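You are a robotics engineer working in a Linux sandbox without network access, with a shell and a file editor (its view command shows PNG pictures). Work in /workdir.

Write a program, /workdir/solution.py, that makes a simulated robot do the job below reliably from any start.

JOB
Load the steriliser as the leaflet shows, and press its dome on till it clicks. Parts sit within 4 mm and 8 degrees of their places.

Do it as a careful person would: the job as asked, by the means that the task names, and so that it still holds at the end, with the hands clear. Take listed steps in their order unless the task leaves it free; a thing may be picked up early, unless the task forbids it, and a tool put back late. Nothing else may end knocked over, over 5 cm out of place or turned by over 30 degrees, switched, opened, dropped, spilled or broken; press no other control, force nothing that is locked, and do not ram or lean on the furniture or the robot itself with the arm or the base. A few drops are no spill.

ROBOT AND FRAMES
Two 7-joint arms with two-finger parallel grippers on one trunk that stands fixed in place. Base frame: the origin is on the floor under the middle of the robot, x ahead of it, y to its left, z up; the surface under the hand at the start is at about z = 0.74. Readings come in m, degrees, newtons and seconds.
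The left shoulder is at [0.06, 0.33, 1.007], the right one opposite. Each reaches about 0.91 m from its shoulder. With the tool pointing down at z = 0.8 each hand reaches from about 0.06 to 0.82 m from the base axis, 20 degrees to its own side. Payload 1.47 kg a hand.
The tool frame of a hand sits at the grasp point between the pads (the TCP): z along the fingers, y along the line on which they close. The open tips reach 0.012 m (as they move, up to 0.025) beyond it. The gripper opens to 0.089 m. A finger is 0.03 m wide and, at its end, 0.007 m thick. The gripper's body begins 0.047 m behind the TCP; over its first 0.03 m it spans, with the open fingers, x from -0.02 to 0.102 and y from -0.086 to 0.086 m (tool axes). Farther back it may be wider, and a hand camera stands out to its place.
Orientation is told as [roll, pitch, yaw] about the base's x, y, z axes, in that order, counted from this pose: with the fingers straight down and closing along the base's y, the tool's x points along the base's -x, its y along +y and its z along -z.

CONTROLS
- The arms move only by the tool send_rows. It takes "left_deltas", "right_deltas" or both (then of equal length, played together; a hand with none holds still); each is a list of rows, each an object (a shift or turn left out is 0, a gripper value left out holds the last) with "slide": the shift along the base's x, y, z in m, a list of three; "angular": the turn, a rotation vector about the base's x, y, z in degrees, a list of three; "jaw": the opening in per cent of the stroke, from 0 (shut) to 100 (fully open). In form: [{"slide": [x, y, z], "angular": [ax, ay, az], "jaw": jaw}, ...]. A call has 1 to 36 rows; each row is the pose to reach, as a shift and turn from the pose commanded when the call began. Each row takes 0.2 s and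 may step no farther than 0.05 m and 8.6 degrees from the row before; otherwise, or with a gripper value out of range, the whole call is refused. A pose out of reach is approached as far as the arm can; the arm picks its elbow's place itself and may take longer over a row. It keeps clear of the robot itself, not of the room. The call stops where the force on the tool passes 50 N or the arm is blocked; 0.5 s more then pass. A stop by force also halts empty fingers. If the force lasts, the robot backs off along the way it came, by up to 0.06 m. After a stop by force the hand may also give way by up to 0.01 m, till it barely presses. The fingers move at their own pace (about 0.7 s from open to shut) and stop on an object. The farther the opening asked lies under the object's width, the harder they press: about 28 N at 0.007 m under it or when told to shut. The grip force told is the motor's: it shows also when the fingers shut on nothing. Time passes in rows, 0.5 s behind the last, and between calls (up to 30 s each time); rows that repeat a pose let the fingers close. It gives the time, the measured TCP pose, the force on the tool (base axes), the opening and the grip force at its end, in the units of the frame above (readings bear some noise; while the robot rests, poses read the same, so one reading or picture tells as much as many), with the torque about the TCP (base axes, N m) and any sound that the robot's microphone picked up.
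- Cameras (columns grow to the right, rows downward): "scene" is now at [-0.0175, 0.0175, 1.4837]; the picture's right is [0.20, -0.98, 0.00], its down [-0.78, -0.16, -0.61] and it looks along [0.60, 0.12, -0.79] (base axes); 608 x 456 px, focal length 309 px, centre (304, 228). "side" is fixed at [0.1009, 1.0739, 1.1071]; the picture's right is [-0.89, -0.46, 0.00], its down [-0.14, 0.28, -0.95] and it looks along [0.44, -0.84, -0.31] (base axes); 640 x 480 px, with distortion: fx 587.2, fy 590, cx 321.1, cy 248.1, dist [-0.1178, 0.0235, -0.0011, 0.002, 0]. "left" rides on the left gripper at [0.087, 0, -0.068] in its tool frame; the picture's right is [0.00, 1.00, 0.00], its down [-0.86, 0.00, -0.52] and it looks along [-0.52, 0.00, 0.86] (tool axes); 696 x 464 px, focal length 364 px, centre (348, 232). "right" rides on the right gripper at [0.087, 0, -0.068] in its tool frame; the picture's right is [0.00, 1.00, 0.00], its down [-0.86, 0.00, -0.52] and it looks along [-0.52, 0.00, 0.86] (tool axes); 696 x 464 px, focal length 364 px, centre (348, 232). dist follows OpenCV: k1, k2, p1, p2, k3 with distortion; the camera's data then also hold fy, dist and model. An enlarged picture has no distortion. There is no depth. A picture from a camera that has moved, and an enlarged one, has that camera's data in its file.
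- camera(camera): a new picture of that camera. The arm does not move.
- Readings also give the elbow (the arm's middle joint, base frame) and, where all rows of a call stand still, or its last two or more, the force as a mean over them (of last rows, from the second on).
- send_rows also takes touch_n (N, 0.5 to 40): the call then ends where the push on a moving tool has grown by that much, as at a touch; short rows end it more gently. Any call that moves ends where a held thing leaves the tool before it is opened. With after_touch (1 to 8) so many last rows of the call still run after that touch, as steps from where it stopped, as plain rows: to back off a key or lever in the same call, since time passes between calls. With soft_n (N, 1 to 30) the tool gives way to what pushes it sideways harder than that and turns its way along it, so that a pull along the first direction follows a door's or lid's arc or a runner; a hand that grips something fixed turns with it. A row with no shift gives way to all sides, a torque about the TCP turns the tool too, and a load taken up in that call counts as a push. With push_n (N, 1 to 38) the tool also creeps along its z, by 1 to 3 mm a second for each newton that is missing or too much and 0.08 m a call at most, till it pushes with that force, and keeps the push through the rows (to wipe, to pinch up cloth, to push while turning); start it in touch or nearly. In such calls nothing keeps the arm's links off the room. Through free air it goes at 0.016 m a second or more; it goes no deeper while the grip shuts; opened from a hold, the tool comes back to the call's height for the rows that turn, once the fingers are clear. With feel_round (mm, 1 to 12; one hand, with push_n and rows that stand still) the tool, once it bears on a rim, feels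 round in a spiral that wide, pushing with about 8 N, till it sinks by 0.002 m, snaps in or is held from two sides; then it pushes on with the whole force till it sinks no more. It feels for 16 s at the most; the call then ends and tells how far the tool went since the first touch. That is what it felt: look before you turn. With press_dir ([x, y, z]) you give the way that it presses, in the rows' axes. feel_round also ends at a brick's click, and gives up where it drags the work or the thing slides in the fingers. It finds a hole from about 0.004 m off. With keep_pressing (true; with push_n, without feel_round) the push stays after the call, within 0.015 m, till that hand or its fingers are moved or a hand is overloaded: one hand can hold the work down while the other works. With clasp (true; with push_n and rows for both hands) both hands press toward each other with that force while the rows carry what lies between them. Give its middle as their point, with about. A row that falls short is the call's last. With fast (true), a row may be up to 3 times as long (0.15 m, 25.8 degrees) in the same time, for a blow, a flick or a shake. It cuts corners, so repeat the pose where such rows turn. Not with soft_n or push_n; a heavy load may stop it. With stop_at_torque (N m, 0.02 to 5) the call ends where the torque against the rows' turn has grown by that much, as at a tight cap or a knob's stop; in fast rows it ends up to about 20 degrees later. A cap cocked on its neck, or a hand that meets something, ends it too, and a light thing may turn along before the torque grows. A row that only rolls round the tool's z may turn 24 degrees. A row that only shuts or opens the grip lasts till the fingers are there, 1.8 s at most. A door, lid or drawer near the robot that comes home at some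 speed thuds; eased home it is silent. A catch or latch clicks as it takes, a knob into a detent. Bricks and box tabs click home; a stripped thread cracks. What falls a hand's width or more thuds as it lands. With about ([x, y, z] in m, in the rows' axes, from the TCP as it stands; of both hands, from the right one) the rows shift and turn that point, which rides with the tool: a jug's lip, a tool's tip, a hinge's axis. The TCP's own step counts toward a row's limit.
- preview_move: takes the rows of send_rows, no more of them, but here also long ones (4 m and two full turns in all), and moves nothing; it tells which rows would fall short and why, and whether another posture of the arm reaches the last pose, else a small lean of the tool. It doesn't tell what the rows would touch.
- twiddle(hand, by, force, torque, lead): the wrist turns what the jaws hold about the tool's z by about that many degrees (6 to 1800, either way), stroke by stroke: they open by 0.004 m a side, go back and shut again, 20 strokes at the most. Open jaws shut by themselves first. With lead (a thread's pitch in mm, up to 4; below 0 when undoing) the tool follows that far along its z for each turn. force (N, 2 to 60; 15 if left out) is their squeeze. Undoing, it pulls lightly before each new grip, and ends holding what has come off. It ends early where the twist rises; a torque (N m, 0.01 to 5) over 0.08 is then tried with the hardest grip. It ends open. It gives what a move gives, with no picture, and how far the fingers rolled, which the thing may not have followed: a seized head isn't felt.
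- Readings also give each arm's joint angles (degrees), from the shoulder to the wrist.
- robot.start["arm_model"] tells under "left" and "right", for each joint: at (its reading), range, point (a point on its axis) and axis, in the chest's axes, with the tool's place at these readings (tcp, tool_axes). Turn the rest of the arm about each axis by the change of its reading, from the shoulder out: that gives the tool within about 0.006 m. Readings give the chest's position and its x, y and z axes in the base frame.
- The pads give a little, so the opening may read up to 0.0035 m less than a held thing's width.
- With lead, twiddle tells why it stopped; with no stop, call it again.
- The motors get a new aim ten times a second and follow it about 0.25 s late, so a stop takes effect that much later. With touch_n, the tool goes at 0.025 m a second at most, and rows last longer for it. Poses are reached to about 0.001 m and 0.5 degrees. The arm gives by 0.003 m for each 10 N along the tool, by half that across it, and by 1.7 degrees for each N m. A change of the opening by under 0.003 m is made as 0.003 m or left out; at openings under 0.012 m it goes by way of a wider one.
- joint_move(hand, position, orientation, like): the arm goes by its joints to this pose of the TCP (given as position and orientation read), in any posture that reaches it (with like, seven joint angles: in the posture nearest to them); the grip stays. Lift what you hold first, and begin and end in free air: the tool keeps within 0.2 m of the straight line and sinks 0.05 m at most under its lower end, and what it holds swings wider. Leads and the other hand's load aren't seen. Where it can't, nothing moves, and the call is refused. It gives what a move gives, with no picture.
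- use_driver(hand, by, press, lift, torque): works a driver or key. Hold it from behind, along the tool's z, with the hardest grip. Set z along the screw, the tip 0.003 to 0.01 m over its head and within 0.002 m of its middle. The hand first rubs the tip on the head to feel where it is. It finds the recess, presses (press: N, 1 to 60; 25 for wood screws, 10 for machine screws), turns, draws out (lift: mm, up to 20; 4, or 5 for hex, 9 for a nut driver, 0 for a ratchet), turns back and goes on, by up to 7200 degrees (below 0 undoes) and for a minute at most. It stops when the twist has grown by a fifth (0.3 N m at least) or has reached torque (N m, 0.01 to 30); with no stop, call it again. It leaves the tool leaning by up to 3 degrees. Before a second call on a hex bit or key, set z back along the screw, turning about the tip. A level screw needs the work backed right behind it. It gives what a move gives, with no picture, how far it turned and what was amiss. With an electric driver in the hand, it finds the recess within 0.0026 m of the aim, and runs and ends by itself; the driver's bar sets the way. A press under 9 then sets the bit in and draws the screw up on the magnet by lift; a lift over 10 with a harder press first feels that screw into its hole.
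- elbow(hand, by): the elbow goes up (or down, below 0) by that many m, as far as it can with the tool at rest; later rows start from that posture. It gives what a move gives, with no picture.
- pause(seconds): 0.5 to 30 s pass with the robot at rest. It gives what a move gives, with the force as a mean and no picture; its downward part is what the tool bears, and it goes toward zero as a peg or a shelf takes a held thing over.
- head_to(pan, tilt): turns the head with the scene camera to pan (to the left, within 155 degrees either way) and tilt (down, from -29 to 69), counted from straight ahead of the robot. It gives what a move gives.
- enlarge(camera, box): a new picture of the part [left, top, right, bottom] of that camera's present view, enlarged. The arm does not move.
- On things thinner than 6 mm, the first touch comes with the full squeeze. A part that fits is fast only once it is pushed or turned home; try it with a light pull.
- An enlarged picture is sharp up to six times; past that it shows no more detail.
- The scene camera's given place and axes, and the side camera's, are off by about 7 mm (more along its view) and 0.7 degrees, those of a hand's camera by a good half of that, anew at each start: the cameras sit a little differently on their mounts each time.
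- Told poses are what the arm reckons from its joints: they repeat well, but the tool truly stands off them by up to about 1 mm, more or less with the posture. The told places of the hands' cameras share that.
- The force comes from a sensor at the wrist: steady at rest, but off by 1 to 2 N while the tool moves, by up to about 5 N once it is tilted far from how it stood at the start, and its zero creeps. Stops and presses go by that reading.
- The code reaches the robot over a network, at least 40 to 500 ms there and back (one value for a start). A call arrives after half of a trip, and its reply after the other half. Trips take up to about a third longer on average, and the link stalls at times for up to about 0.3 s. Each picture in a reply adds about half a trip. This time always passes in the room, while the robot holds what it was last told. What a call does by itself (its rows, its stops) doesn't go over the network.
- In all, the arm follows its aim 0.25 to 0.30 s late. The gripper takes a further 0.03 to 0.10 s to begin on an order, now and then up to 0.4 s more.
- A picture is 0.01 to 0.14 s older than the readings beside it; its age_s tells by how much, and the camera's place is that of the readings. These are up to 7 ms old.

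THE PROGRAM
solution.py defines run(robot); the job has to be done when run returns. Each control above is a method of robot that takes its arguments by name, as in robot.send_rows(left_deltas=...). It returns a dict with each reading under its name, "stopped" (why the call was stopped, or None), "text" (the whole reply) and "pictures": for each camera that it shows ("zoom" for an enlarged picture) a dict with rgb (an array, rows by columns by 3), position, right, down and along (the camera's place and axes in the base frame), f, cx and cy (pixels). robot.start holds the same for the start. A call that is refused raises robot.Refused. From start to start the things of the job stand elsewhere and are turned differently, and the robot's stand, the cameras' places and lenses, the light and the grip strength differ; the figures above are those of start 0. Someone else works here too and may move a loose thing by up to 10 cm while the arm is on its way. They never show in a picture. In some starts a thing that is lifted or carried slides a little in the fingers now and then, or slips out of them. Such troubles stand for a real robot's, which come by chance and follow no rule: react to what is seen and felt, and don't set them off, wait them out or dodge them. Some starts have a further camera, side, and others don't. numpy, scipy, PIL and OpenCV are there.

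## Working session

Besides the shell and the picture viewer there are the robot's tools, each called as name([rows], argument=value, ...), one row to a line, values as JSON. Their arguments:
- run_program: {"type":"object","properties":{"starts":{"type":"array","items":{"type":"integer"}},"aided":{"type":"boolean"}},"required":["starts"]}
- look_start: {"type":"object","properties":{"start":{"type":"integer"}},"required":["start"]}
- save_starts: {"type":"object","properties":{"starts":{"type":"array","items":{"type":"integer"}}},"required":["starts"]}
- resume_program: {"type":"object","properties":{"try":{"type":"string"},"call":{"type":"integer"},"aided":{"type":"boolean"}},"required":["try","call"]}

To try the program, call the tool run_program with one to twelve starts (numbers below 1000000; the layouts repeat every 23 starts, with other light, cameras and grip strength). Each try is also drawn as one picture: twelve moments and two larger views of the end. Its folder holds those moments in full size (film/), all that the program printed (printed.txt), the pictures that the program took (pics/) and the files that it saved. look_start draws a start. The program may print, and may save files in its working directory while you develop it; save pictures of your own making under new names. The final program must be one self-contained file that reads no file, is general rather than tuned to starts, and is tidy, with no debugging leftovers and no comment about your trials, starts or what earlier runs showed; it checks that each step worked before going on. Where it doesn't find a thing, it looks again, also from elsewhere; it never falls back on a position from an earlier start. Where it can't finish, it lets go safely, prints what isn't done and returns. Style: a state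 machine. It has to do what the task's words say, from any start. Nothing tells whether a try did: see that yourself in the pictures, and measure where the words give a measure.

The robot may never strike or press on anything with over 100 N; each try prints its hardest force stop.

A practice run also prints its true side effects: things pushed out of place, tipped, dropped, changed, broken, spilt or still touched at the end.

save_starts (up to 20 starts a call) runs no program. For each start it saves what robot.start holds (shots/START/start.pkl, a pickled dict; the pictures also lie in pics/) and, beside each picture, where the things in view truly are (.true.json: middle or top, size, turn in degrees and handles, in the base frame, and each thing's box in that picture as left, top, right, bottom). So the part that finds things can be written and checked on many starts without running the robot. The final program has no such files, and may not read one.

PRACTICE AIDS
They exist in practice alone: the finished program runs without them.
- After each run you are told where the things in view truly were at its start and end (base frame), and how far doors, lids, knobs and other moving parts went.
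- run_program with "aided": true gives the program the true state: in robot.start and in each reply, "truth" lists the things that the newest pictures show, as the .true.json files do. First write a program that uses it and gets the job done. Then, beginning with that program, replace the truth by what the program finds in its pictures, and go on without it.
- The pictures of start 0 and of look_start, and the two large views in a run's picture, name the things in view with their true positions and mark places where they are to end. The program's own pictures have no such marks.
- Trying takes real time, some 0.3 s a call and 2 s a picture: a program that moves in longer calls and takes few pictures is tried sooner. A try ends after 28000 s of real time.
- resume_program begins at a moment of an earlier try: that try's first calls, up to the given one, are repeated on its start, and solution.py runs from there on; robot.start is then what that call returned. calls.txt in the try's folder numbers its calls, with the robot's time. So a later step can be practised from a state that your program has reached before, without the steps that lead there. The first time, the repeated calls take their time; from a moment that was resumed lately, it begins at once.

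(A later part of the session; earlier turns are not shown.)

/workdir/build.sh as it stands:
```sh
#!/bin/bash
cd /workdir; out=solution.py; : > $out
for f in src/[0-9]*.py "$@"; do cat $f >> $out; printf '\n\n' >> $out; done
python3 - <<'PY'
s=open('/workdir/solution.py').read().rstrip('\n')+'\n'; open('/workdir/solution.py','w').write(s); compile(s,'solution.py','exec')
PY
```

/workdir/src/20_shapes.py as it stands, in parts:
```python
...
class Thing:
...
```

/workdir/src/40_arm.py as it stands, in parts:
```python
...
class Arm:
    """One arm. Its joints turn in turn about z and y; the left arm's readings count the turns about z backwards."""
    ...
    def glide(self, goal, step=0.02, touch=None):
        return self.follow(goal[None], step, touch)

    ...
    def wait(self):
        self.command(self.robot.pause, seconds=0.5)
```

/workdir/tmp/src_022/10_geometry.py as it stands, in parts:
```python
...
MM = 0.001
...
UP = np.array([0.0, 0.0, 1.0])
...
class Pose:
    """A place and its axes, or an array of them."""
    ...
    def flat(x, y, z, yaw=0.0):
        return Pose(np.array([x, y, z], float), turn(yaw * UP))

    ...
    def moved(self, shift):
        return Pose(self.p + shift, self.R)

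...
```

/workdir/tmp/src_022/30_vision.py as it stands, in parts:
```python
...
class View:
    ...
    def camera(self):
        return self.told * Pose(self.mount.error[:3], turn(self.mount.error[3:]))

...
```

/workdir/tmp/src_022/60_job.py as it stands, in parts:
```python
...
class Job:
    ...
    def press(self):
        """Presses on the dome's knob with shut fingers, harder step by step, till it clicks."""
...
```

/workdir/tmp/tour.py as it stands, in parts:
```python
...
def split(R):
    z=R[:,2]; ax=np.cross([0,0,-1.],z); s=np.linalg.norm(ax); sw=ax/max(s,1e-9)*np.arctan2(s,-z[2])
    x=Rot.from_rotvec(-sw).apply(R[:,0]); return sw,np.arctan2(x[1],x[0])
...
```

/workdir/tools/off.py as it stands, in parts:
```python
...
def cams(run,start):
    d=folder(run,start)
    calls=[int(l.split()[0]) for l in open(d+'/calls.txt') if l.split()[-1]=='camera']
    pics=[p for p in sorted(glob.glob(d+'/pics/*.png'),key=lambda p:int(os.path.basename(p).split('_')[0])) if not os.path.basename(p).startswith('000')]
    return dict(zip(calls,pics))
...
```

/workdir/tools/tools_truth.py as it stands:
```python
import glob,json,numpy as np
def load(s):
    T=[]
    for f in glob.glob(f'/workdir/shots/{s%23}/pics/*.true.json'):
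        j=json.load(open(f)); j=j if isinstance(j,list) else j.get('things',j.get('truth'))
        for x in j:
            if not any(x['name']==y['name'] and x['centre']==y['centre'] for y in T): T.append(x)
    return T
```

View /workdir/tmp/a.png

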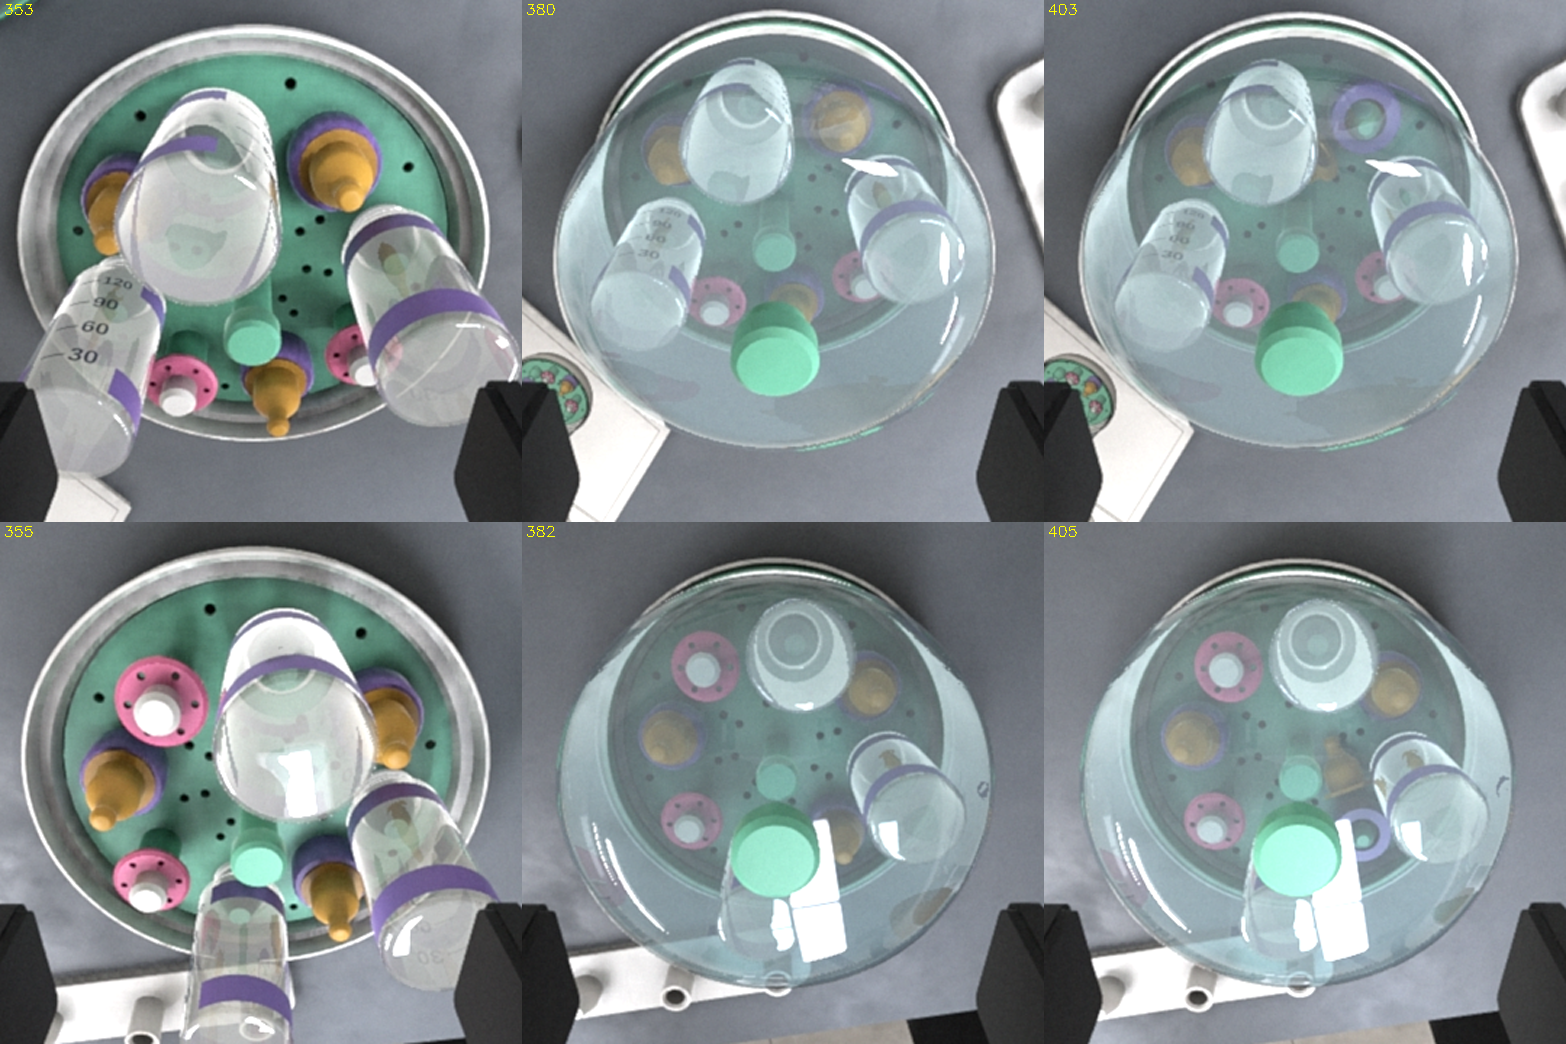

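```bash
cd /workdir && cat > tmp/press_probe.py <<'EOF'
class _Spy:
    def __init__(s,r): s.r=r; s.start=r.start; s.Refused=r.Refused; s.last={}
    def show(s):
        t=s.r.camera(camera='scene')['truth']
        print('    ',[(x['name'][:9],np.round(x['centre'],4).tolist(),x['tilt']) for x in t if x['name'] in('latex teat','steriliser dome','steriliser base','peg rack')])
        return t
    def __getattr__(s,n):
        def call(**kw):
            r=getattr(s.r,n)(**kw)
            print(n,r['time_s'],r['left_position'],r['left_wrist_force'],r['stopped'],[l for l in r['text'].split('\n') if l.startswith('heard')])
            s.show()
            return r
        return call
def run(robot):
    s=_Spy(robot); t=s.show()
    job=Job(s)
    d=[x for x in t if x['name']=='steriliser dome'][0]['centre']
    job.scene.things=[Thing(dome_kind,Pose.flat(d[0],d[1],d[2]-0.079))]
    job.arm=job.left
    job.press()
EOF
./build.sh tmp/press_probe.py
```

```text
(no output)
```

resume_program(try="023_start20", call=385, aided=true)

```text
start 20: the program ran to its end; ended at 711 s after 33 calls; force stops 0; side effects: none; picture: runs/024_start20/film.png
truly, at the start (base frame, m): steriliser base middle [0.607, 0.201, 0.761], turned -90.0 degrees; peg rack middle [0.662, 0.551, 0.779], turned -173.0 degrees; upturned bottle middle [0.417, 0.674, 0.796], turned 165.0 degrees; bottle collar middle [0.441, 0.131, 0.75], turned 39.0 degrees; latex teat middle [0.452, -0.086, 0.759], turned -78.0 degrees; upturned bottle middle [0.68, 0.367, 0.796], turned 165.0 degrees; bottle collar middle [0.407, 0.048, 0.75], turned -67.0 degrees; latex teat middle [0.559, -0.258, 0.759], turned -157.0 degrees; upturned bottle middle [0.514, 0.642, 0.765],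 turned 119.0 degrees; bottle collar middle [0.377, -0.068, 0.75], turned -163.0 degrees; latex teat middle [0.42, -0.174, 0.759], turned 166.0 degrees; soother middle [0.382, 0.34, 0.759], turned -148.0 degrees; soother middle [0.381, 0.246, 0.759], turned 84.0 degrees; steriliser dome middle [0.631, -0.067, 0.819], turned -179.0 degrees; draining board middle [0.425, 0.4, 0.76], turned -90.0 degrees
truly, at the end (base frame, m): steriliser base middle [0.608, 0.201, 0.761], turned -90.0 degrees; peg rack middle [0.608, 0.199, 0.797], turned 162.0 degrees; upturned bottle middle [0.587, 0.132, 0.818], turned 96.0 degrees; bottle collar middle [0.547, 0.168, 0.772], turned 58.0 degrees; latex teat middle [0.631, 0.265, 0.801], turned -80.0 degrees; upturned bottle middle [0.675, 0.177, 0.818], turned 147.0 degrees; bottle collar middle [0.64, 0.136, 0.772], turned -68.0 degrees; latex teat middle [0.546, 0.168, 0.801], turned -120.0 degrees; upturned bottle middle [0.541, 0.221, 0.818], turned -21.0 degrees; bottle collar middle [0.63, 0.265, 0.772], turned 95.0 degrees; latex teat middle [0.64, 0.136, 0.801], turned 161.0 degrees; soother middle [0.577, 0.261, 0.788], turned 145.0 degrees; soother middle [0.671, 0.23, 0.788], turned 81.0 degrees; steriliser dome middle [0.608, 0.201, 0.849], turned -156.0 degrees; leaflet middle [0.922, 0.152, 0.873], turned -85.0 degrees; draining board middle [0.425, 0.4, 0.76], turned -90.0 degrees
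0.9528] [-5.3, 1.7, 17.3] None []
     [('sterilise', [0.607, 0.201, 0.761], 0), ('peg rack', [0.608, 0.199, 0.797], 0), ('latex tea', [0.631, 0.265, 0.801], 0), ('latex tea', [0.545, 0.168, 0.801], 0), ('latex tea', [0.639, 0.136, 0.801], 0), ('sterilise', [0.608, 0.2, 0.85], 0)]
send_rows 700.5 [0.6078, 0.2005, 0.9528] [-6.6, 2.2, 20.3] None []
     [('sterilise', [0.607, 0.201, 0.761], 0), ('peg rack', [0.608, 0.199, 0.797], 0), ('latex tea', [0.631, 0.265, 0.801], 0), ('latex tea', [0.545, 0.168, 0.801], 0), ('latex tea', [0.639, 0.136, 0.801], 0), ('sterilise', [0.608, 0.2, 0.85], 0)]
send_rows 702.2 [0.6086, 0.2003, 0.9527] [-6.5, 2.3, 22.5] None []
     [('sterilise', [0.607, 0.201, 0.761], 0), ('peg rack', [0.608, 0.199, 0.797], 0), ('latex tea', [0.631, 0.265, 0.801], 0), ('latex tea', [0.545, 0.168, 0.801], 0), ('latex tea', [0.639, 0.136, 0.801], 0), ('sterilise', [0.609, 0.2, 0.85], 0)]
send_rows 703.9 [0.6087, 0.2002, 0.9526] [-6.5, 2.0, 25.2] None []
     [('sterilise', [0.607, 0.201, 0.761], 0), ('peg rack', [0.608, 0.199, 0.797], 0), ('latex tea', [0.631, 0.265, 0.801], 0), ('latex tea', [0.545, 0.168, 0.801], 0), ('latex tea', [0.639, 0.136, 0.801], 0), ('sterilise', [0.609, 0.2, 0.85], 0)]
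send_rows 705.6 [0.6087, 0.2002, 0.9526] [-6.7, 2.1, 26.6] None []
     [('sterilise', [0.608, 0.201, 0.761], 0), ('peg rack', [0.608, 0.199, 0.797], 0), ('latex tea', [0.631, 0.265, 0.801], 0), ('latex tea', [0.545, 0.168, 0.801], 0), ('latex tea', [0.64, 0.136, 0.801], 0), ('sterilise', [0.609, 0.2, 0.85], 0)]
send_rows 707.3 [0.6088, 0.2002, 0.9526] [-8.1, 2.4, 29.3] None []
     [('sterilise', [0.608, 0.201, 0.761], 0), ('peg rack', [0.608, 0.199, 0.797], 0), ('latex tea', [0.631, 0.265, 0.801], 0), ('latex tea', [0.546, 0.168, 0.801], 0), ('latex tea', [0.64, 0.136, 0.801], 0), ('sterilise', [0.609, 0.2, 0.85], 0)]
send_rows 708.9 [0.6075, 0.2007, 0.9517] [-13.0, 4.0, 33.3] None ['heard: snap']
     [('sterilise', [0.608, 0.201, 0.761], 0), ('peg rack', [0.608, 0.199, 0.797], 0), ('latex tea', [0.631, 0.265, 0.801], 0), ('latex tea', [0.546, 0.168, 0.801], 0), ('latex tea', [0.64, 0.136, 0.801], 0), ('sterilise', [0.608, 0.2, 0.849], 0)]
send_rows 710.6 [0.6062, 0.199, 0.9809] [-0.1, 0.0, -0.1] None []
     [('sterilise', [0.608, 0.201, 0.761], 0), ('peg rack', [0.608, 0.199, 0.797], 0), ('latex tea', [0.631, 0.265, 0.801], 0), ('latex tea', [0.546, 0.168, 0.801], 0), ('latex tea', [0.64, 0.136, 0.801], 0), ('sterilise', [0.608, 0.201, 0.849], 0)]
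```

```bash
cd /workdir && sed -e "s/('latex tea', \[0.631, 0.265, 0.801\], 0), //; s/('peg rack'/(R/; s/sterilise/S/g; s/latex tea/T/g" runs/024_start20/printed.txt | cut -c1-200 | head -40; ls runs/024_start20/pics | head -5; cat shots/0/pics/*left.true.json | head -c 700
```

```text
     [('S', [0.607, 0.201, 0.761], 0), (R, [0.608, 0.199, 0.797], 0), ('T', [0.545, 0.168, 0.801], 0), ('T', [0.639, 0.136, 0.801], 0), ('S', [0.607, 0.2, 0.85], 0)]
send_rows 681.3 [0.6073, 0.2547, 1.0223] [-0.5, -0.1, 0.1] None []
     [('S', [0.607, 0.201, 0.761], 0), (R, [0.608, 0.199, 0.797], 0), ('T', [0.545, 0.168, 0.801], 0), ('T', [0.639, 0.136, 0.801], 0), ('S', [0.607, 0.2, 0.85], 0)]
joint_move 684.6 [0.6069, 0.1994, 0.9779] [-0.1, 0.1, -0.1] None []
     [('S', [0.607, 0.201, 0.761], 0), (R, [0.608, 0.199, 0.797], 0), ('T', [0.545, 0.168, 0.801], 0), ('T', [0.639, 0.136, 0.801], 0), ('S', [0.607, 0.2, 0.85], 0)]
send_rows 688.7 [0.607, 0.2005, 0.9532] [-0.3, -0.1, 0.9] stopped in row 15 (left hand): the force on the tool changed by as much as was asked; the commanded pose now lies on the row's line, as far al
     [('S', [0.607, 0.201, 0.761], 0), (R, [0.608, 0.199, 0.797], 0), ('T', [0.545, 0.168, 0.801], 0), ('T', [0.639, 0.136, 0.801], 0), ('S', [0.607, 0.2, 0.85], 0)]
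send_rows 690.4 [0.6072, 0.2004, 0.9531] [-1.0, 0.0, 3.5] None []
     [('S', [0.607, 0.201, 0.761], 0), (R, [0.608, 0.199, 0.797], 0), ('T', [0.545, 0.168, 0.801], 0), ('T', [0.639, 0.136, 0.801], 0), ('S', [0.607, 0.2, 0.85], 0)]
send_rows 692.1 [0.6075, 0.2004, 0.9531] [-2.3, 0.6, 6.6] None []
     [('S', [0.607, 0.201, 0.761], 0), (R, [0.608, 0.199, 0.797], 0), ('T', [0.545, 0.168, 0.801], 0), ('T', [0.639, 0.136, 0.801], 0), ('S', [0.608, 0.2, 0.85], 0)]
send_rows 693.7 [0.6076, 0.2006, 0.9529] [-3.2, 0.8, 9.1] None []
     [('S', [0.607, 0.201, 0.761], 0), (R, [0.608, 0.199, 0.797], 0), ('T', [0.545, 0.168, 0.801], 0), ('T', [0.639, 0.136, 0.801], 0), ('S', [0.608, 0.2, 0.85], 0)]
send_rows 695.4 [0.6075, 0.2006, 0.9529] [-2.8, 1.2, 11.7] None []
     [('S', [0.607, 0.201, 0.761], 0), (R, [0.608, 0.199, 0.797], 0), ('T', [0.545, 0.168, 0.801], 0), ('T', [0.639, 0.136, 0.801], 0), ('S', [0.608, 0.2, 0.85], 0)]
send_rows 697.1 [0.6076, 0.2006, 0.9529] [-4.2, 1.5, 14.6] None []
     [('S', [0.607, 0.201, 0.761], 0), (R, [0.608, 0.199, 0.797], 0), ('T', [0.545, 0.168, 0.801], 0), ('T', [0.639, 0.136, 0.801], 0), ('S', [0.608, 0.2, 0.85], 0)]
send_rows 698.8 [0.6077, 0.2006, 0.9528] [-5.3, 1.7, 17.3] None []
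     [('S', [0.607, 0.201, 0.761], 0), (R, [0.608, 0.199, 0.797], 0), ('T', [0.545, 0.168, 0.801], 0), ('T', [0.639, 0.136, 0.801], 0), ('S', [0.608, 0.2, 0.85], 0)]
send_rows 700.5 [0.6078, 0.2005, 0.9528] [-6.6, 2.2, 20.3] None []
     [('S', [0.607, 0.201, 0.761], 0), (R, [0.608, 0.199, 0.797], 0), ('T', [0.545, 0.168, 0.801], 0), ('T', [0.639, 0.136, 0.801], 0), ('S', [0.608, 0.2, 0.85], 0)]
send_rows 702.2 [0.6086, 0.2003, 0.9527] [-6.5, 2.3, 22.5] None []
     [('S', [0.607, 0.201, 0.761], 0), (R, [0.608, 0.199, 0.797], 0), ('T', [0.545, 0.168, 0.801], 0), ('T', [0.639, 0.136, 0.801], 0), ('S', [0.609, 0.2, 0.85], 0)]
send_rows 703.9 [0.6087, 0.2002, 0.9526] [-6.5, 2.0, 25.2] None []
     [('S', [0.607, 0.201, 0.761], 0), (R, [0.608, 0.199, 0.797], 0), ('T', [0.545, 0.168, 0.801], 0), ('T', [0.639, 0.136, 0.801], 0), ('S', [0.609, 0.2, 0.85], 0)]
send_rows 705.6 [0.6087, 0.2002, 0.9526] [-6.7, 2.1, 26.6] None []
     [('S', [0.608, 0.201, 0.761], 0), (R, [0.608, 0.199, 0.797], 0), ('T', [0.545, 0.168, 0.801], 0), ('T', [0.64, 0.136, 0.801], 0), ('S', [0.609, 0.2, 0.85], 0)]
send_rows 707.3 [0.6088, 0.2002, 0.9526] [-8.1, 2.4, 29.3] None []
     [('S', [0.608, 0.201, 0.761], 0), (R, [0.608, 0.199, 0.797], 0), ('T', [0.546, 0.168, 0.801], 0), ('T', [0.64, 0.136, 0.801], 0), ('S', [0.609, 0.2, 0.85], 0)]
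send_rows 708.9 [0.6075, 0.2007, 0.9517] [-13.0, 4.0, 33.3] None ['heard: snap']
     [('S', [0.608, 0.201, 0.761], 0), (R, [0.608, 0.199, 0.797], 0), ('T', [0.546, 0.168, 0.801], 0), ('T', [0.64, 0.136, 0.801], 0), ('S', [0.608, 0.2, 0.849], 0)]
send_rows 710.6 [0.6062, 0.199, 0.9809] [-0.1, 0.0, -0.1] None []
     [('S', [0.608, 0.201, 0.761], 0), (R, [0.608, 0.199, 0.797], 0), ('T', [0.546, 0.168, 0.801], 0), ('T', [0.64, 0.136, 0.801], 0), ('S', [0.608, 0.201, 0.849], 0)]
430_scene.json
430_scene.png
432_scene.json
432_scene.png
434_scene.json
{"time_s": 0.0, "things": [{"name": "steriliser base", "centre": [0.634, 0.176, 0.761], "size": [0.234, 0.234, 0.042], "yaw": 57.0, "tilt": 0, "foot_top_z": [0.74, 0.782], "box": [79, 146, 295, 326]}, {"name": "peg rack", "centre": [0.652, 0.513, 0.779], "size": [0.206, 0.206, 0.078], "yaw": -158.0, "tilt": 0, "foot_top_z": [0.74, 0.818], "box": [393, 169, 563, 310]}, {"name": "upturned bottle", "centre": [0.414, 0.637, 0.765], "size": [0.049, 0.049, 0.112], "yaw": -180.0, "tilt": 90, "foot_top_z": [0.737, 0.792], "box": [601, 0, 696, 63]}, {"name": "bottle collar", "centre": [0.35, 0.238, 0.75], "size": [0.042, 0.042, 0.02], "yaw": 72.0, "tilt": 0, "foot_top_z": [0.74, 0.759]}, {"name": "la
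```

```bash
cd /workdir && cat > tmp/press_probe2.py <<'EOF'
def run(robot):
    def show():
        t=robot.camera(camera='scene')['truth']
        print('    ',[(x['name'][:9],np.round(x['centre'],4).tolist(),x['yaw'],x['tilt']) for x in t if x['name'] in('latex teat','bottle collar') and x['centre'][0]<.6])
    a=Arm(robot,'left'); print(robot.start['text'][-300:],a.force)
    a.glide(a.tool.moved(-2*MM*UP),step=.001); print(a.force,a.clicks); show()
    a.wait(); show()
    a.glide(a.tool.moved(.05*UP)); show()
EOF
./build.sh tmp/press_probe2.py
```

```text
(no output)
```

resume_program(try="023_start20", call=398, aided=true)

```text
start 20: the program ran to its end; ended at 706 s after 6 calls; force stops 0; side effects: none; picture: runs/025_start20/film.png
truly, at the start (base frame, m): steriliser base middle [0.607, 0.201, 0.761], turned -90.0 degrees; peg rack middle [0.662, 0.551, 0.779], turned -173.0 degrees; upturned bottle middle [0.417, 0.674, 0.796], turned 165.0 degrees; bottle collar middle [0.441, 0.131, 0.75], turned 39.0 degrees; latex teat middle [0.452, -0.086, 0.759], turned -78.0 degrees; upturned bottle middle [0.68, 0.367, 0.796], turned 165.0 degrees; bottle collar middle [0.407, 0.048, 0.75], turned -67.0 degrees; latex teat middle [0.559, -0.258, 0.759], turned -157.0 degrees; upturned bottle middle [0.514, 0.642, 0.765], turned 119.0 degrees; bottle collar middle [0.377, -0.068, 0.75], turned -163.0 degrees; latex teat middle [0.42, -0.174, 0.759], turned 166.0 degrees; soother middle [0.382, 0.34, 0.759], turned -148.0 degrees; soother middle [0.381, 0.246, 0.759], turned 84.0 degrees; steriliser dome middle [0.631, -0.067, 0.819], turned -179.0 degrees; draining board middle [0.425, 0.4, 0.76], turned -90.0 degrees
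truly, at the end (base frame, m): steriliser base middle [0.608, 0.2, 0.761], turned -90.0 degrees; peg rack middle [0.608, 0.199, 0.797], turned 162.0 degrees; upturned bottle middle [0.587, 0.132, 0.818], turned 96.0 degrees; bottle collar middle [0.547, 0.168, 0.772], turned 58.0 degrees; latex teat middle [0.631, 0.265, 0.801], turned -80.0 degrees; upturned bottle middle [0.675, 0.177, 0.818], turned 147.0 degrees; bottle collar middle [0.64, 0.136, 0.772], turned -68.0 degrees; latex teat middle [0.546, 0.168, 0.801], turned -120.0 degrees; upturned bottle middle [0.542, 0.221, 0.818], turned -21.0 degrees; bottle collar middle [0.63, 0.265, 0.772], turned 95.0 degrees; latex teat middle [0.64, 0.136, 0.801], turned 161.0 degrees; soother middle [0.577, 0.261, 0.788], turned 145.0 degrees; soother middle [0.672, 0.23, 0.788], turned 81.0 degrees; steriliser dome middle [0.608, 0.2, 0.849], turned -156.0 degrees; leaflet middle [0.922, 0.152, 0.873], turned -85.0 degrees; draining board middle [0.425, 0.4, 0.76], turned -90.0 degrees
es: [-32.4, -30.3, 0.1, 123.2, 0.1, 87.2, -12.1]
right_elbow: [-0.0271, -0.275, 1.2859]
left joints allow a turn about the tool's z of: [180.0, -180.0]
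chest position: [-0.0009, -0.0003, 1.007]
chest axes: [[1.0, 0.0, 0.0008], [0.0, 1.0, 0.0001], [-0.0008, -0.0001, 1.0]]
head pan, tilt: [18.1, 52.6] [-7.2  2.3 29.3]
[-15.    3.9  33.8] 1
     [('bottle co', [0.546, 0.169, 0.772], 58.0, 0), ('latex tea', [0.546, 0.168, 0.801], -120.0, 0)]
     [('bottle co', [0.547, 0.168, 0.772], 58.0, 0), ('latex tea', [0.546, 0.168, 0.801], -120.0, 0)]
     [('bottle co', [0.547, 0.168, 0.772], 58.0, 0), ('latex tea', [0.546, 0.168, 0.801], -120.0, 0)]
```

```bash
cd /workdir && cat > tmp/press_probe3.py <<'EOF'
def run(robot):
    def show():
        t=robot.camera(camera='scene')['truth']
        print('    ',[(x['name'][:9],np.round(x['centre'],4).tolist(),x['yaw'],x['tilt']) for x in t if x['name'] in('latex teat','bottle collar') and x['centre'][0]<.6])
    a=Arm(robot,'left'); print([l for l in robot.start['text'].split('\n') if l.startswith(('heard','time','stop'))],a.force,a.tool.p)
    show()
    for _ in range(3): robot.pause(seconds=3); show()
EOF
./build.sh tmp/press_probe3.py
```

```text
(no output)
```

resume_program(try="023_start20", call=400, aided=true)

```text
start 20: the program ran to its end; ended at 716 s after 7 calls; force stops 0; side effects: none; picture: runs/026_start20/film.png
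truly, at the start (base frame, m): steriliser base middle [0.607, 0.201, 0.761], turned -90.0 degrees; peg rack middle [0.662, 0.551, 0.779], turned -173.0 degrees; upturned bottle middle [0.417, 0.674, 0.796], turned 165.0 degrees; bottle collar middle [0.441, 0.131, 0.75], turned 39.0 degrees; latex teat middle [0.452, -0.086, 0.759], turned -78.0 degrees; upturned bottle middle [0.68, 0.367, 0.796], turned 165.0 degrees; bottle collar middle [0.407, 0.048, 0.75], turned -67.0 degrees; latex teat middle [0.559, -0.258, 0.759], turned -157.0 degrees; upturned bottle middle [0.514, 0.642, 0.765], turned 119.0 degrees; bottle collar middle [0.377, -0.068, 0.75], turned -163.0 degrees; latex teat middle [0.42, -0.174, 0.759], turned 166.0 degrees; soother middle [0.382, 0.34, 0.759], turned -148.0 degrees; soother middle [0.381, 0.246, 0.759], turned 84.0 degrees; steriliser dome middle [0.631, -0.067, 0.819], turned -179.0 degrees; draining board middle [0.425, 0.4, 0.76], turned -90.0 degrees
truly, at the end (base frame, m): steriliser base middle [0.608, 0.201, 0.761], turned -90.0 degrees; peg rack middle [0.608, 0.199, 0.797], turned 162.0 degrees; upturned bottle middle [0.587, 0.132, 0.818], turned 96.0 degrees; bottle collar middle [0.547, 0.168, 0.772], turned 58.0 degrees; latex teat middle [0.631, 0.265, 0.801], turned -80.0 degrees; upturned bottle middle [0.675, 0.177, 0.818], turned 147.0 degrees; bottle collar middle [0.64, 0.136, 0.772], turned -68.0 degrees; latex teat middle [0.546, 0.168, 0.801], turned -120.0 degrees; upturned bottle middle [0.541, 0.221, 0.818], turned -21.0 degrees; bottle collar middle [0.63, 0.265, 0.772], turned 95.0 degrees; latex teat middle [0.64, 0.136, 0.801], turned 161.0 degrees; soother middle [0.577, 0.261, 0.788], turned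 145.0 degrees; soother middle [0.671, 0.23, 0.788], turned 81.0 degrees; steriliser dome middle [0.608, 0.201, 0.849], turned -156.0 degrees; leaflet middle [0.922, 0.152, 0.873], turned -85.0 degrees; draining board middle [0.425, 0.4, 0.76], turned -90.0 degrees
['time_s: 703.8'] [-0.4  0.4 -0.3] [0.6069 0.2015 0.9805]
     [('bottle co', [0.547, 0.168, 0.772], 58.0, 0), ('latex tea', [0.546, 0.168, 0.801], -120.0, 0)]
     [('bottle co', [0.547, 0.168, 0.772], 58.0, 0), ('latex tea', [0.546, 0.168, 0.801], -120.0, 0)]
     [('bottle co', [0.547, 0.168, 0.772], 58.0, 0), ('latex tea', [0.546, 0.168, 0.801], -120.0, 0)]
     [('bottle co', [0.547, 0.168, 0.772], 58.0, 0), ('latex tea', [0.546, 0.168, 0.801], -120.0, 0)]
```

resume_program(try="023_start20", call=404, aided=true)

```text
start 20: the program ran to its end; ended at 724 s after 7 calls; force stops 0; side effects: none; picture: runs/027_start20/film.png
truly, at the start (base frame, m): steriliser base middle [0.607, 0.201, 0.761], turned -90.0 degrees; peg rack middle [0.662, 0.551, 0.779], turned -173.0 degrees; upturned bottle middle [0.417, 0.674, 0.796], turned 165.0 degrees; bottle collar middle [0.441, 0.131, 0.75], turned 39.0 degrees; latex teat middle [0.452, -0.086, 0.759], turned -78.0 degrees; upturned bottle middle [0.68, 0.367, 0.796], turned 165.0 degrees; bottle collar middle [0.407, 0.048, 0.75], turned -67.0 degrees; latex teat middle [0.559, -0.258, 0.759], turned -157.0 degrees; upturned bottle middle [0.514, 0.642, 0.765], turned 119.0 degrees; bottle collar middle [0.377, -0.068, 0.75], turned -163.0 degrees; latex teat middle [0.42, -0.174, 0.759], turned 166.0 degrees; soother middle [0.382, 0.34, 0.759], turned -148.0 degrees; soother middle [0.381, 0.246, 0.759], turned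 84.0 degrees; steriliser dome middle [0.631, -0.067, 0.819], turned -179.0 degrees; draining board middle [0.425, 0.4, 0.76], turned -90.0 degrees
truly, at the end (base frame, m): steriliser base middle [0.608, 0.201, 0.761], turned -90.0 degrees; peg rack middle [0.608, 0.199, 0.797], turned 162.0 degrees; upturned bottle middle [0.587, 0.132, 0.818], turned 96.0 degrees; bottle collar middle [0.547, 0.168, 0.772], turned 58.0 degrees; latex teat middle [0.631, 0.265, 0.801], turned -80.0 degrees; upturned bottle middle [0.675, 0.177, 0.818], turned 147.0 degrees; bottle collar middle [0.64, 0.136, 0.772], turned -68.0 degrees; latex teat middle [0.546, 0.168, 0.801], turned -120.0 degrees; upturned bottle middle [0.541, 0.221, 0.818], turned -21.0 degrees; bottle collar middle [0.63, 0.265, 0.772], turned 95.0 degrees; latex teat middle [0.64, 0.136, 0.801], turned 161.0 degrees; soother middle [0.577, 0.261, 0.788], turned 145.0 degrees; soother middle [0.671, 0.23, 0.788], turned 81.0 degrees; steriliser dome middle [0.608, 0.201, 0.849], turned -156.0 degrees; leaflet middle [0.922, 0.152, 0.873], turned -85.0 degrees; draining board middle [0.425, 0.4, 0.76], turned -90.0 degrees
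['time_s: 711.9'] [-0.2  0.2 -0.2] [0.63   0.1976 1.0292]
     [('bottle co', [0.547, 0.168, 0.772], 58.0, 0), ('latex tea', [0.546, 0.168, 0.801], -120.0, 0)]
     [('bottle co', [0.547, 0.168, 0.772], 58.0, 0), ('latex tea', [0.546, 0.168, 0.801], -120.0, 0)]
     [('bottle co', [0.547, 0.168, 0.772], 58.0, 0), ('latex tea', [0.546, 0.168, 0.801], -120.0, 0)]
     [('bottle co', [0.547, 0.168, 0.772], 58.0, 0), ('latex tea', [0.546, 0.168, 0.801], -120.0, 0)]
```

```bash
cd /workdir && for s in 22 76 87; do echo "== $s"; awk '{c=substr($4,1,1); if($4=="camera") printf " [%s]",$1; else printf "%s",c}' runs/023_start$s/calls.txt; echo; done
```

```text
== 22
 [1] [2]sjjsjj [9]j [11]j [13]jj [16]j [18]j [20]j [22]j [24]jjj [28]j [30]jjj [34]j [36]j [38]js [41]ssssssss [50]sjs [54]ssssssssj [64]j [66]j [68]js [71]ssssssss [80]sjs [84]sssssss [92]jjjjs [98]ssssssssssssjss [114]j [116]j [118]js [121]ssssss [128]sjjs [133]ssssssss [142]sjjss [148]sssssss [156]sjjs [161]ssssss [168]sjjjj [174]j [176]j [178]js [181]ssssps [188]sjs [192]ssssss [199]jjjs [204]sssps [210] [211]sjs [215]ssssss [222]jjj [226]j [228]j [230]jjjs [235]ssssssps [244]jj [247]ssssss [254]sjjss [260]sssssssssps [272]sjjs [277]sssssss [285]jjjj [290]j [292]j [294]js [297]ssssssssssssjjjj [314]j [316]j [318]jjjss [324]sssssss [332]sjjs [337]ssssss [344]sjjss [350]sssssssssssjjj [365]j [367]j [369]js [372]ssssssssss [383]sjs [387]ssssssss [396]jjjjs [402]j [404]j [406]jjjjs [412]sssssssss [422]sjs [426]ssssssss [435]js [438]ssss [443]sjs [447]ssssss [454]jjjs [459]ssssss [466]sjs [470]ssssss [477]j [479]j [481]j [483]jjjs [488]ssssss [495]sjs [499]ssssssssjjjj [512]j [514]j [516]sjssssssssssssssjs [535]j [537]j [539]jj
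== 76
 [1] [2]jjj [6]j [8]j [10]jj [13]j [15]j [17]j [19]j [21]jjj [25]j [27]jjj [31]j [33]j [35]js [38]sssss [44]sjs [48]ssssssssj [58]j [60]j [62]js [65]sssssssss [75]sjs [79]ssssssss [88]js [91]ssssssss [100]sjs [104]ssssssss [113]jjs [117]ssssssssss [128]sjjs [133]ssssssss [142]j [144]j [146]j [148]js [151]ssssssssps [162]sjs [166]ssssssss [175]sjss [180]ssssssps [189]sjs [193]ssssss [200]jjjs [205]ssspsssjs [215]j [217]j [219]js [222]sssssps [230]sjjs [235]sssssss [243]jjjj [248]j [250]j [252]js [255]sssss [261]sjjs [266]ssssssss [275]sjjss [281]sssss [287]sjjs [292]ssssss [299]j [301]j [303]j [305]js [308]sssssssss [318]sjs [322]sssssss [330]js [333]ssss [338]sjs [342]ssssssss [351]jjs [355]ssssss [362]sjs [366]sssss [372]j [374]j [376]j [378]jjjs [383]ssssssss [392]sjs [396]sssssjjjj [406]j [408]j [410]sjssssssssssssssssssssssjs [437]j [439]j [441]jj
== 87
 [1] [2]sjjjj [8]j [10]j [12]jj [15]j [17]j [19]j [21]j [23]jj [26]j [28]jjj [32]j [34]j [36]js [39]ssssssjs [48]j [50]j [52]js [55]ssssss [62]sjs [66]ssssssssj [76]j [78]j [80]jjjs [85]sssss [91]sjs [95]ssssssss [104]sjjss [110]ssssss [117]sjjs [122]sssss [128]jjs [132]ssssssssss [143]sjs [147]ssssss [154]jjjj [159]j [161]j [163]jjjs [168]sssssssps [178]sjjs [183]ssssssss [192]jjjjs [198]sssssspspsssjjjj [215]j [217]j [219]jjjs [224]sssssssps [234]sjs [238]ssssssss [247]jjjs [252]ssspps [259]jpsssjss [268]j [270]j [272]jjj [276]j [278]j [280]jjjs [285]sssssss [293]sjs [297]ssssss [304]jjjs [309]ssssssssss [320]sjs [324]ssssss [331]j [333]j [335]j [337]jjs [341]sssss [347]sjjs [352]ssssss [359]jjjjs [365]sss [369]sjs [373]ssssss [380]jjjs [385]sssssss [393]sjs [397]sssssss [405]j [407]j [409]j [411]jjjs [416]ssss [421]sjs [425]ssssssjjjj [436]j [438]j [440]sjsssssssssssssssjs [460]j [462]j [464]jj
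```

```bash
cd /workdir && python3 - <<'PY'
import sys; sys.path.insert(0,'tools')
from off import *
ims=[]
for s,ks in ((22,(98,114,121,297,314)),(22,(324,350,365,372,383)),(76,(205,215,222,230,235)),(87,(198,215,224,234,238))):
  c=cams(23,s)
  for k in ks:
    im=cv2.imread(c[k])[60:464,140:556]; im=np.clip(im*1.3,0,255).astype(np.uint8); im=cv2.resize(im,None,fx=.75,fy=.75,interpolation=cv2.INTER_AREA); cv2.putText(im,f'{s}:{k}',(3,14),0,.5,(0,255,255),1); ims.append(im)
M=np.vstack([np.hstack(ims[i:i+5]) for i in range(0,20,5)])
cv2.imwrite('tmp/a.png',M)
PY
sed -n '98,112p;297,311p;350,363p' runs/023_start22/calls.txt | tr '\n' ';'
```

```text
98 207.9 s camera;99 209.5 s send_rows;100 210.5 s send_rows;101 211.6 s send_rows;102 212.6 s send_rows;103 216.4 s send_rows;104 217.4 s send_rows;105 218.5 s send_rows;106 219.5 s send_rows;107 220.7 s send_rows;108 222.0 s send_rows;109 223.7 s send_rows;110 225.7 s send_rows;111 227.4 s joint_move;112 228.4 s send_rows;297 535.6 s camera;298 537.1 s send_rows;299 538.3 s send_rows;300 539.3 s send_rows;301 540.3 s send_rows;302 544.1 s send_rows;303 545.4 s send_rows;304 546.4 s send_rows;305 547.4 s send_rows;306 548.6 s send_rows;307 550.1 s send_rows;308 551.7 s send_rows;309 553.5 s send_rows;310 555.9 s joint_move;311 558.1 s joint_move;350 627.2 s camera;351 628.7 s send_rows;352 629.7 s send_rows;353 630.7 s send_rows;354 631.8 s send_rows;355 636.0 s send_rows;356 637.0 s send_rows;357 638.0 s send_rows;358 639.5 s send_rows;359 640.9 s send_rows;360 642.5 s send_rows;361 644.2 s send_rows;362 647.1 s joint_move;363 650.1 s joint_move;
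```

View /workdir/tmp/a.png

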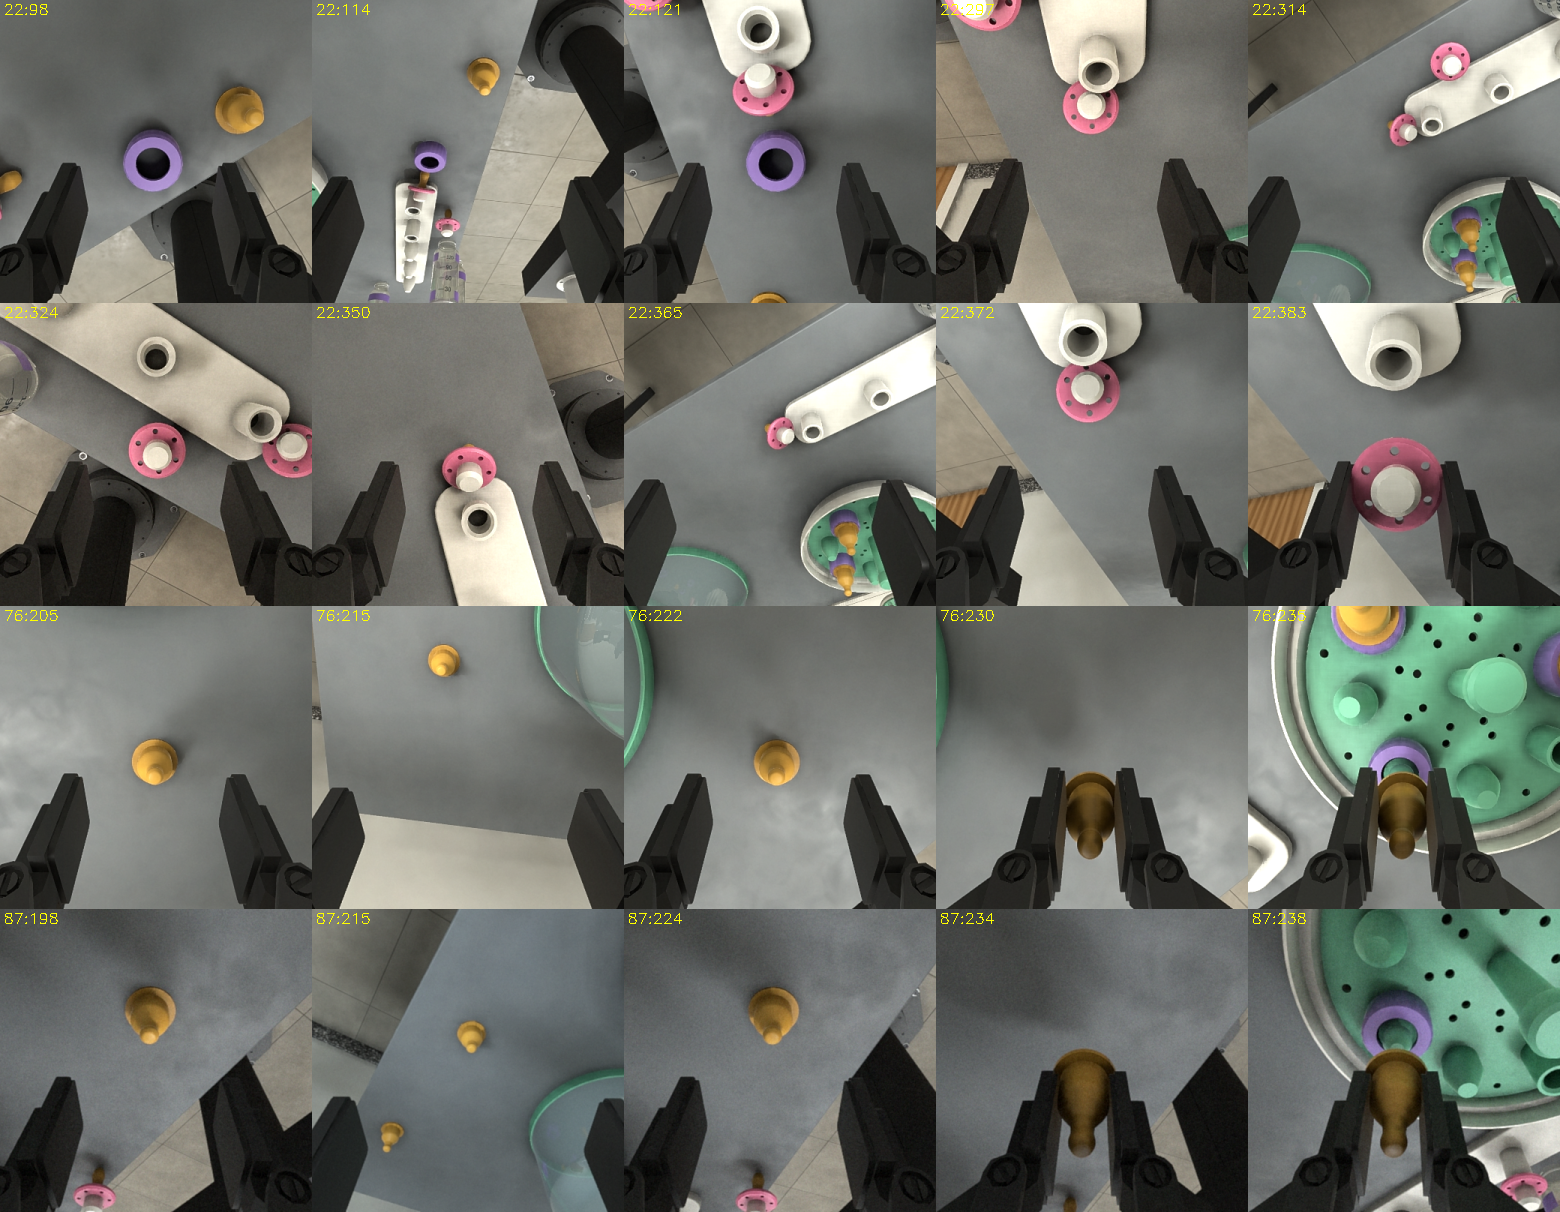

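```bash
cd /workdir && sed -n 40,80p tools/off.py; sed -n 1,30p tools/plan.py
```

```text
    u,v=view.project(np.array(point)); u=np.clip(u,half,view.width-half); v=np.clip(v,half,view.height-half)
    return draw(view,box=(int(u-half),int(v-half),int(u-half)+2*half,int(v-half)+2*half),**k)
def sheet(ims,cols,out='/workdir/tmp/m.png'):
    h=max(i.shape[0] for i in ims); w=max(i.shape[1] for i in ims); M=np.zeros(((len(ims)+cols-1)//cols*h,cols*w,3),np.uint8)
    for k,i in enumerate(ims): M[k//cols*h:k//cols*h+i.shape[0],k%cols*w:k%cols*w+i.shape[1]]=i
    cv2.imwrite(out,M)
def at(kind,middle,axis=UP):
    p=Pose.along(np.array(middle,float),unit(np.array(axis,float))); return Thing(kind,p.moved(-p.R@kind.shape.middle))
"""offline planning helpers"""
import sys; sys.path.insert(0,"/workdir/tools")
exec(open('/workdir/tools/off.py').read())
import tools_truth,resource
class Fake:
    start={f'{h}_{k}':v for h in('left','right') for k,v in {'orientation':[0,0,0],'position':[.4,0,1],'joint angles':[0]*7,'grip_width':.0887,'gripper_force':0,'wrist_force':[0,0,0],'wrist_torque':[0,0,0]}.items()}|{'text':''}
    Refused=Exception
KN={'bottle collar':collar_kind,'latex teat':teat_kind,'steriliser base':base_kind,'peg rack':rack_kind,'steriliser dome':dome_kind,'soother':soother_kind,'upturned bottle':bottle_kind,'draining board':board_kind,'leaflet':leaflet_kind}
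job=Job(Fake())
def layout(s):
    sc=job.scene; sc.things=[]; sc.lost=[]
    for x in tools_truth.load(s):
        k=KN.get(x['name']); c=np.array(x['centre']); y=np.radians(x['yaw'])
        if k is board_kind: sc.things.append(Thing(k,Pose.flat(c[0],c[1],TABLE,y+np.pi/2)))
        elif k is leaflet_kind: sc.things.append(Thing(k,Pose.flat(0,0,TABLE,y+np.pi/2))); t=sc.things[-1]; t.pose=t.pose.moved((c-t.middle)*[1,1,0])
        elif k is rack_kind: sc.things.append(Thing(k,Pose.flat(c[0],c[1],TABLE,y)))
        elif k:
            tl=np.radians(x['tilt']); sc.things.append(at(k,c,np.sin(tl)*heading(y-np.pi/2)+np.cos(tl)*UP))
    sc.note_table(); job.step=None; job.move=None; return sc
def seat_all(sc,upto,but=(),yaw=None):
    for k in STEPS[:STEPS.index(upto)+1]:
        for t,seat in zip([t for t in sc.all_of(k) if t not in but],sc.seats(k)):
            t.pose=Pose.flat(*seat.p,np.radians(yaw) if yaw is not None else bearing(t.pose.R[:,0])-.35) if k is rack_kind else seat
def describe(m):
    return f"{m.arm.side[0]} {m.part.kind.name} T{m.part.pose.tilt:.0f}->T{m.goal.tilt:.0f}{' R'+str(m.goal.p[:2].round(2)) if m.rest else ''} m{m.merit:.0f} r{m.grip.radius}/{m.grip.low}"
def chain(n=5,verbose=True):
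    out=[]; kind=job.scene.undone()[0]
    for _ in range(n):
        job.step=None; t0=time.time()
        if not job.scene.undone() or job.scene.undone()[0] is not kind: break
```

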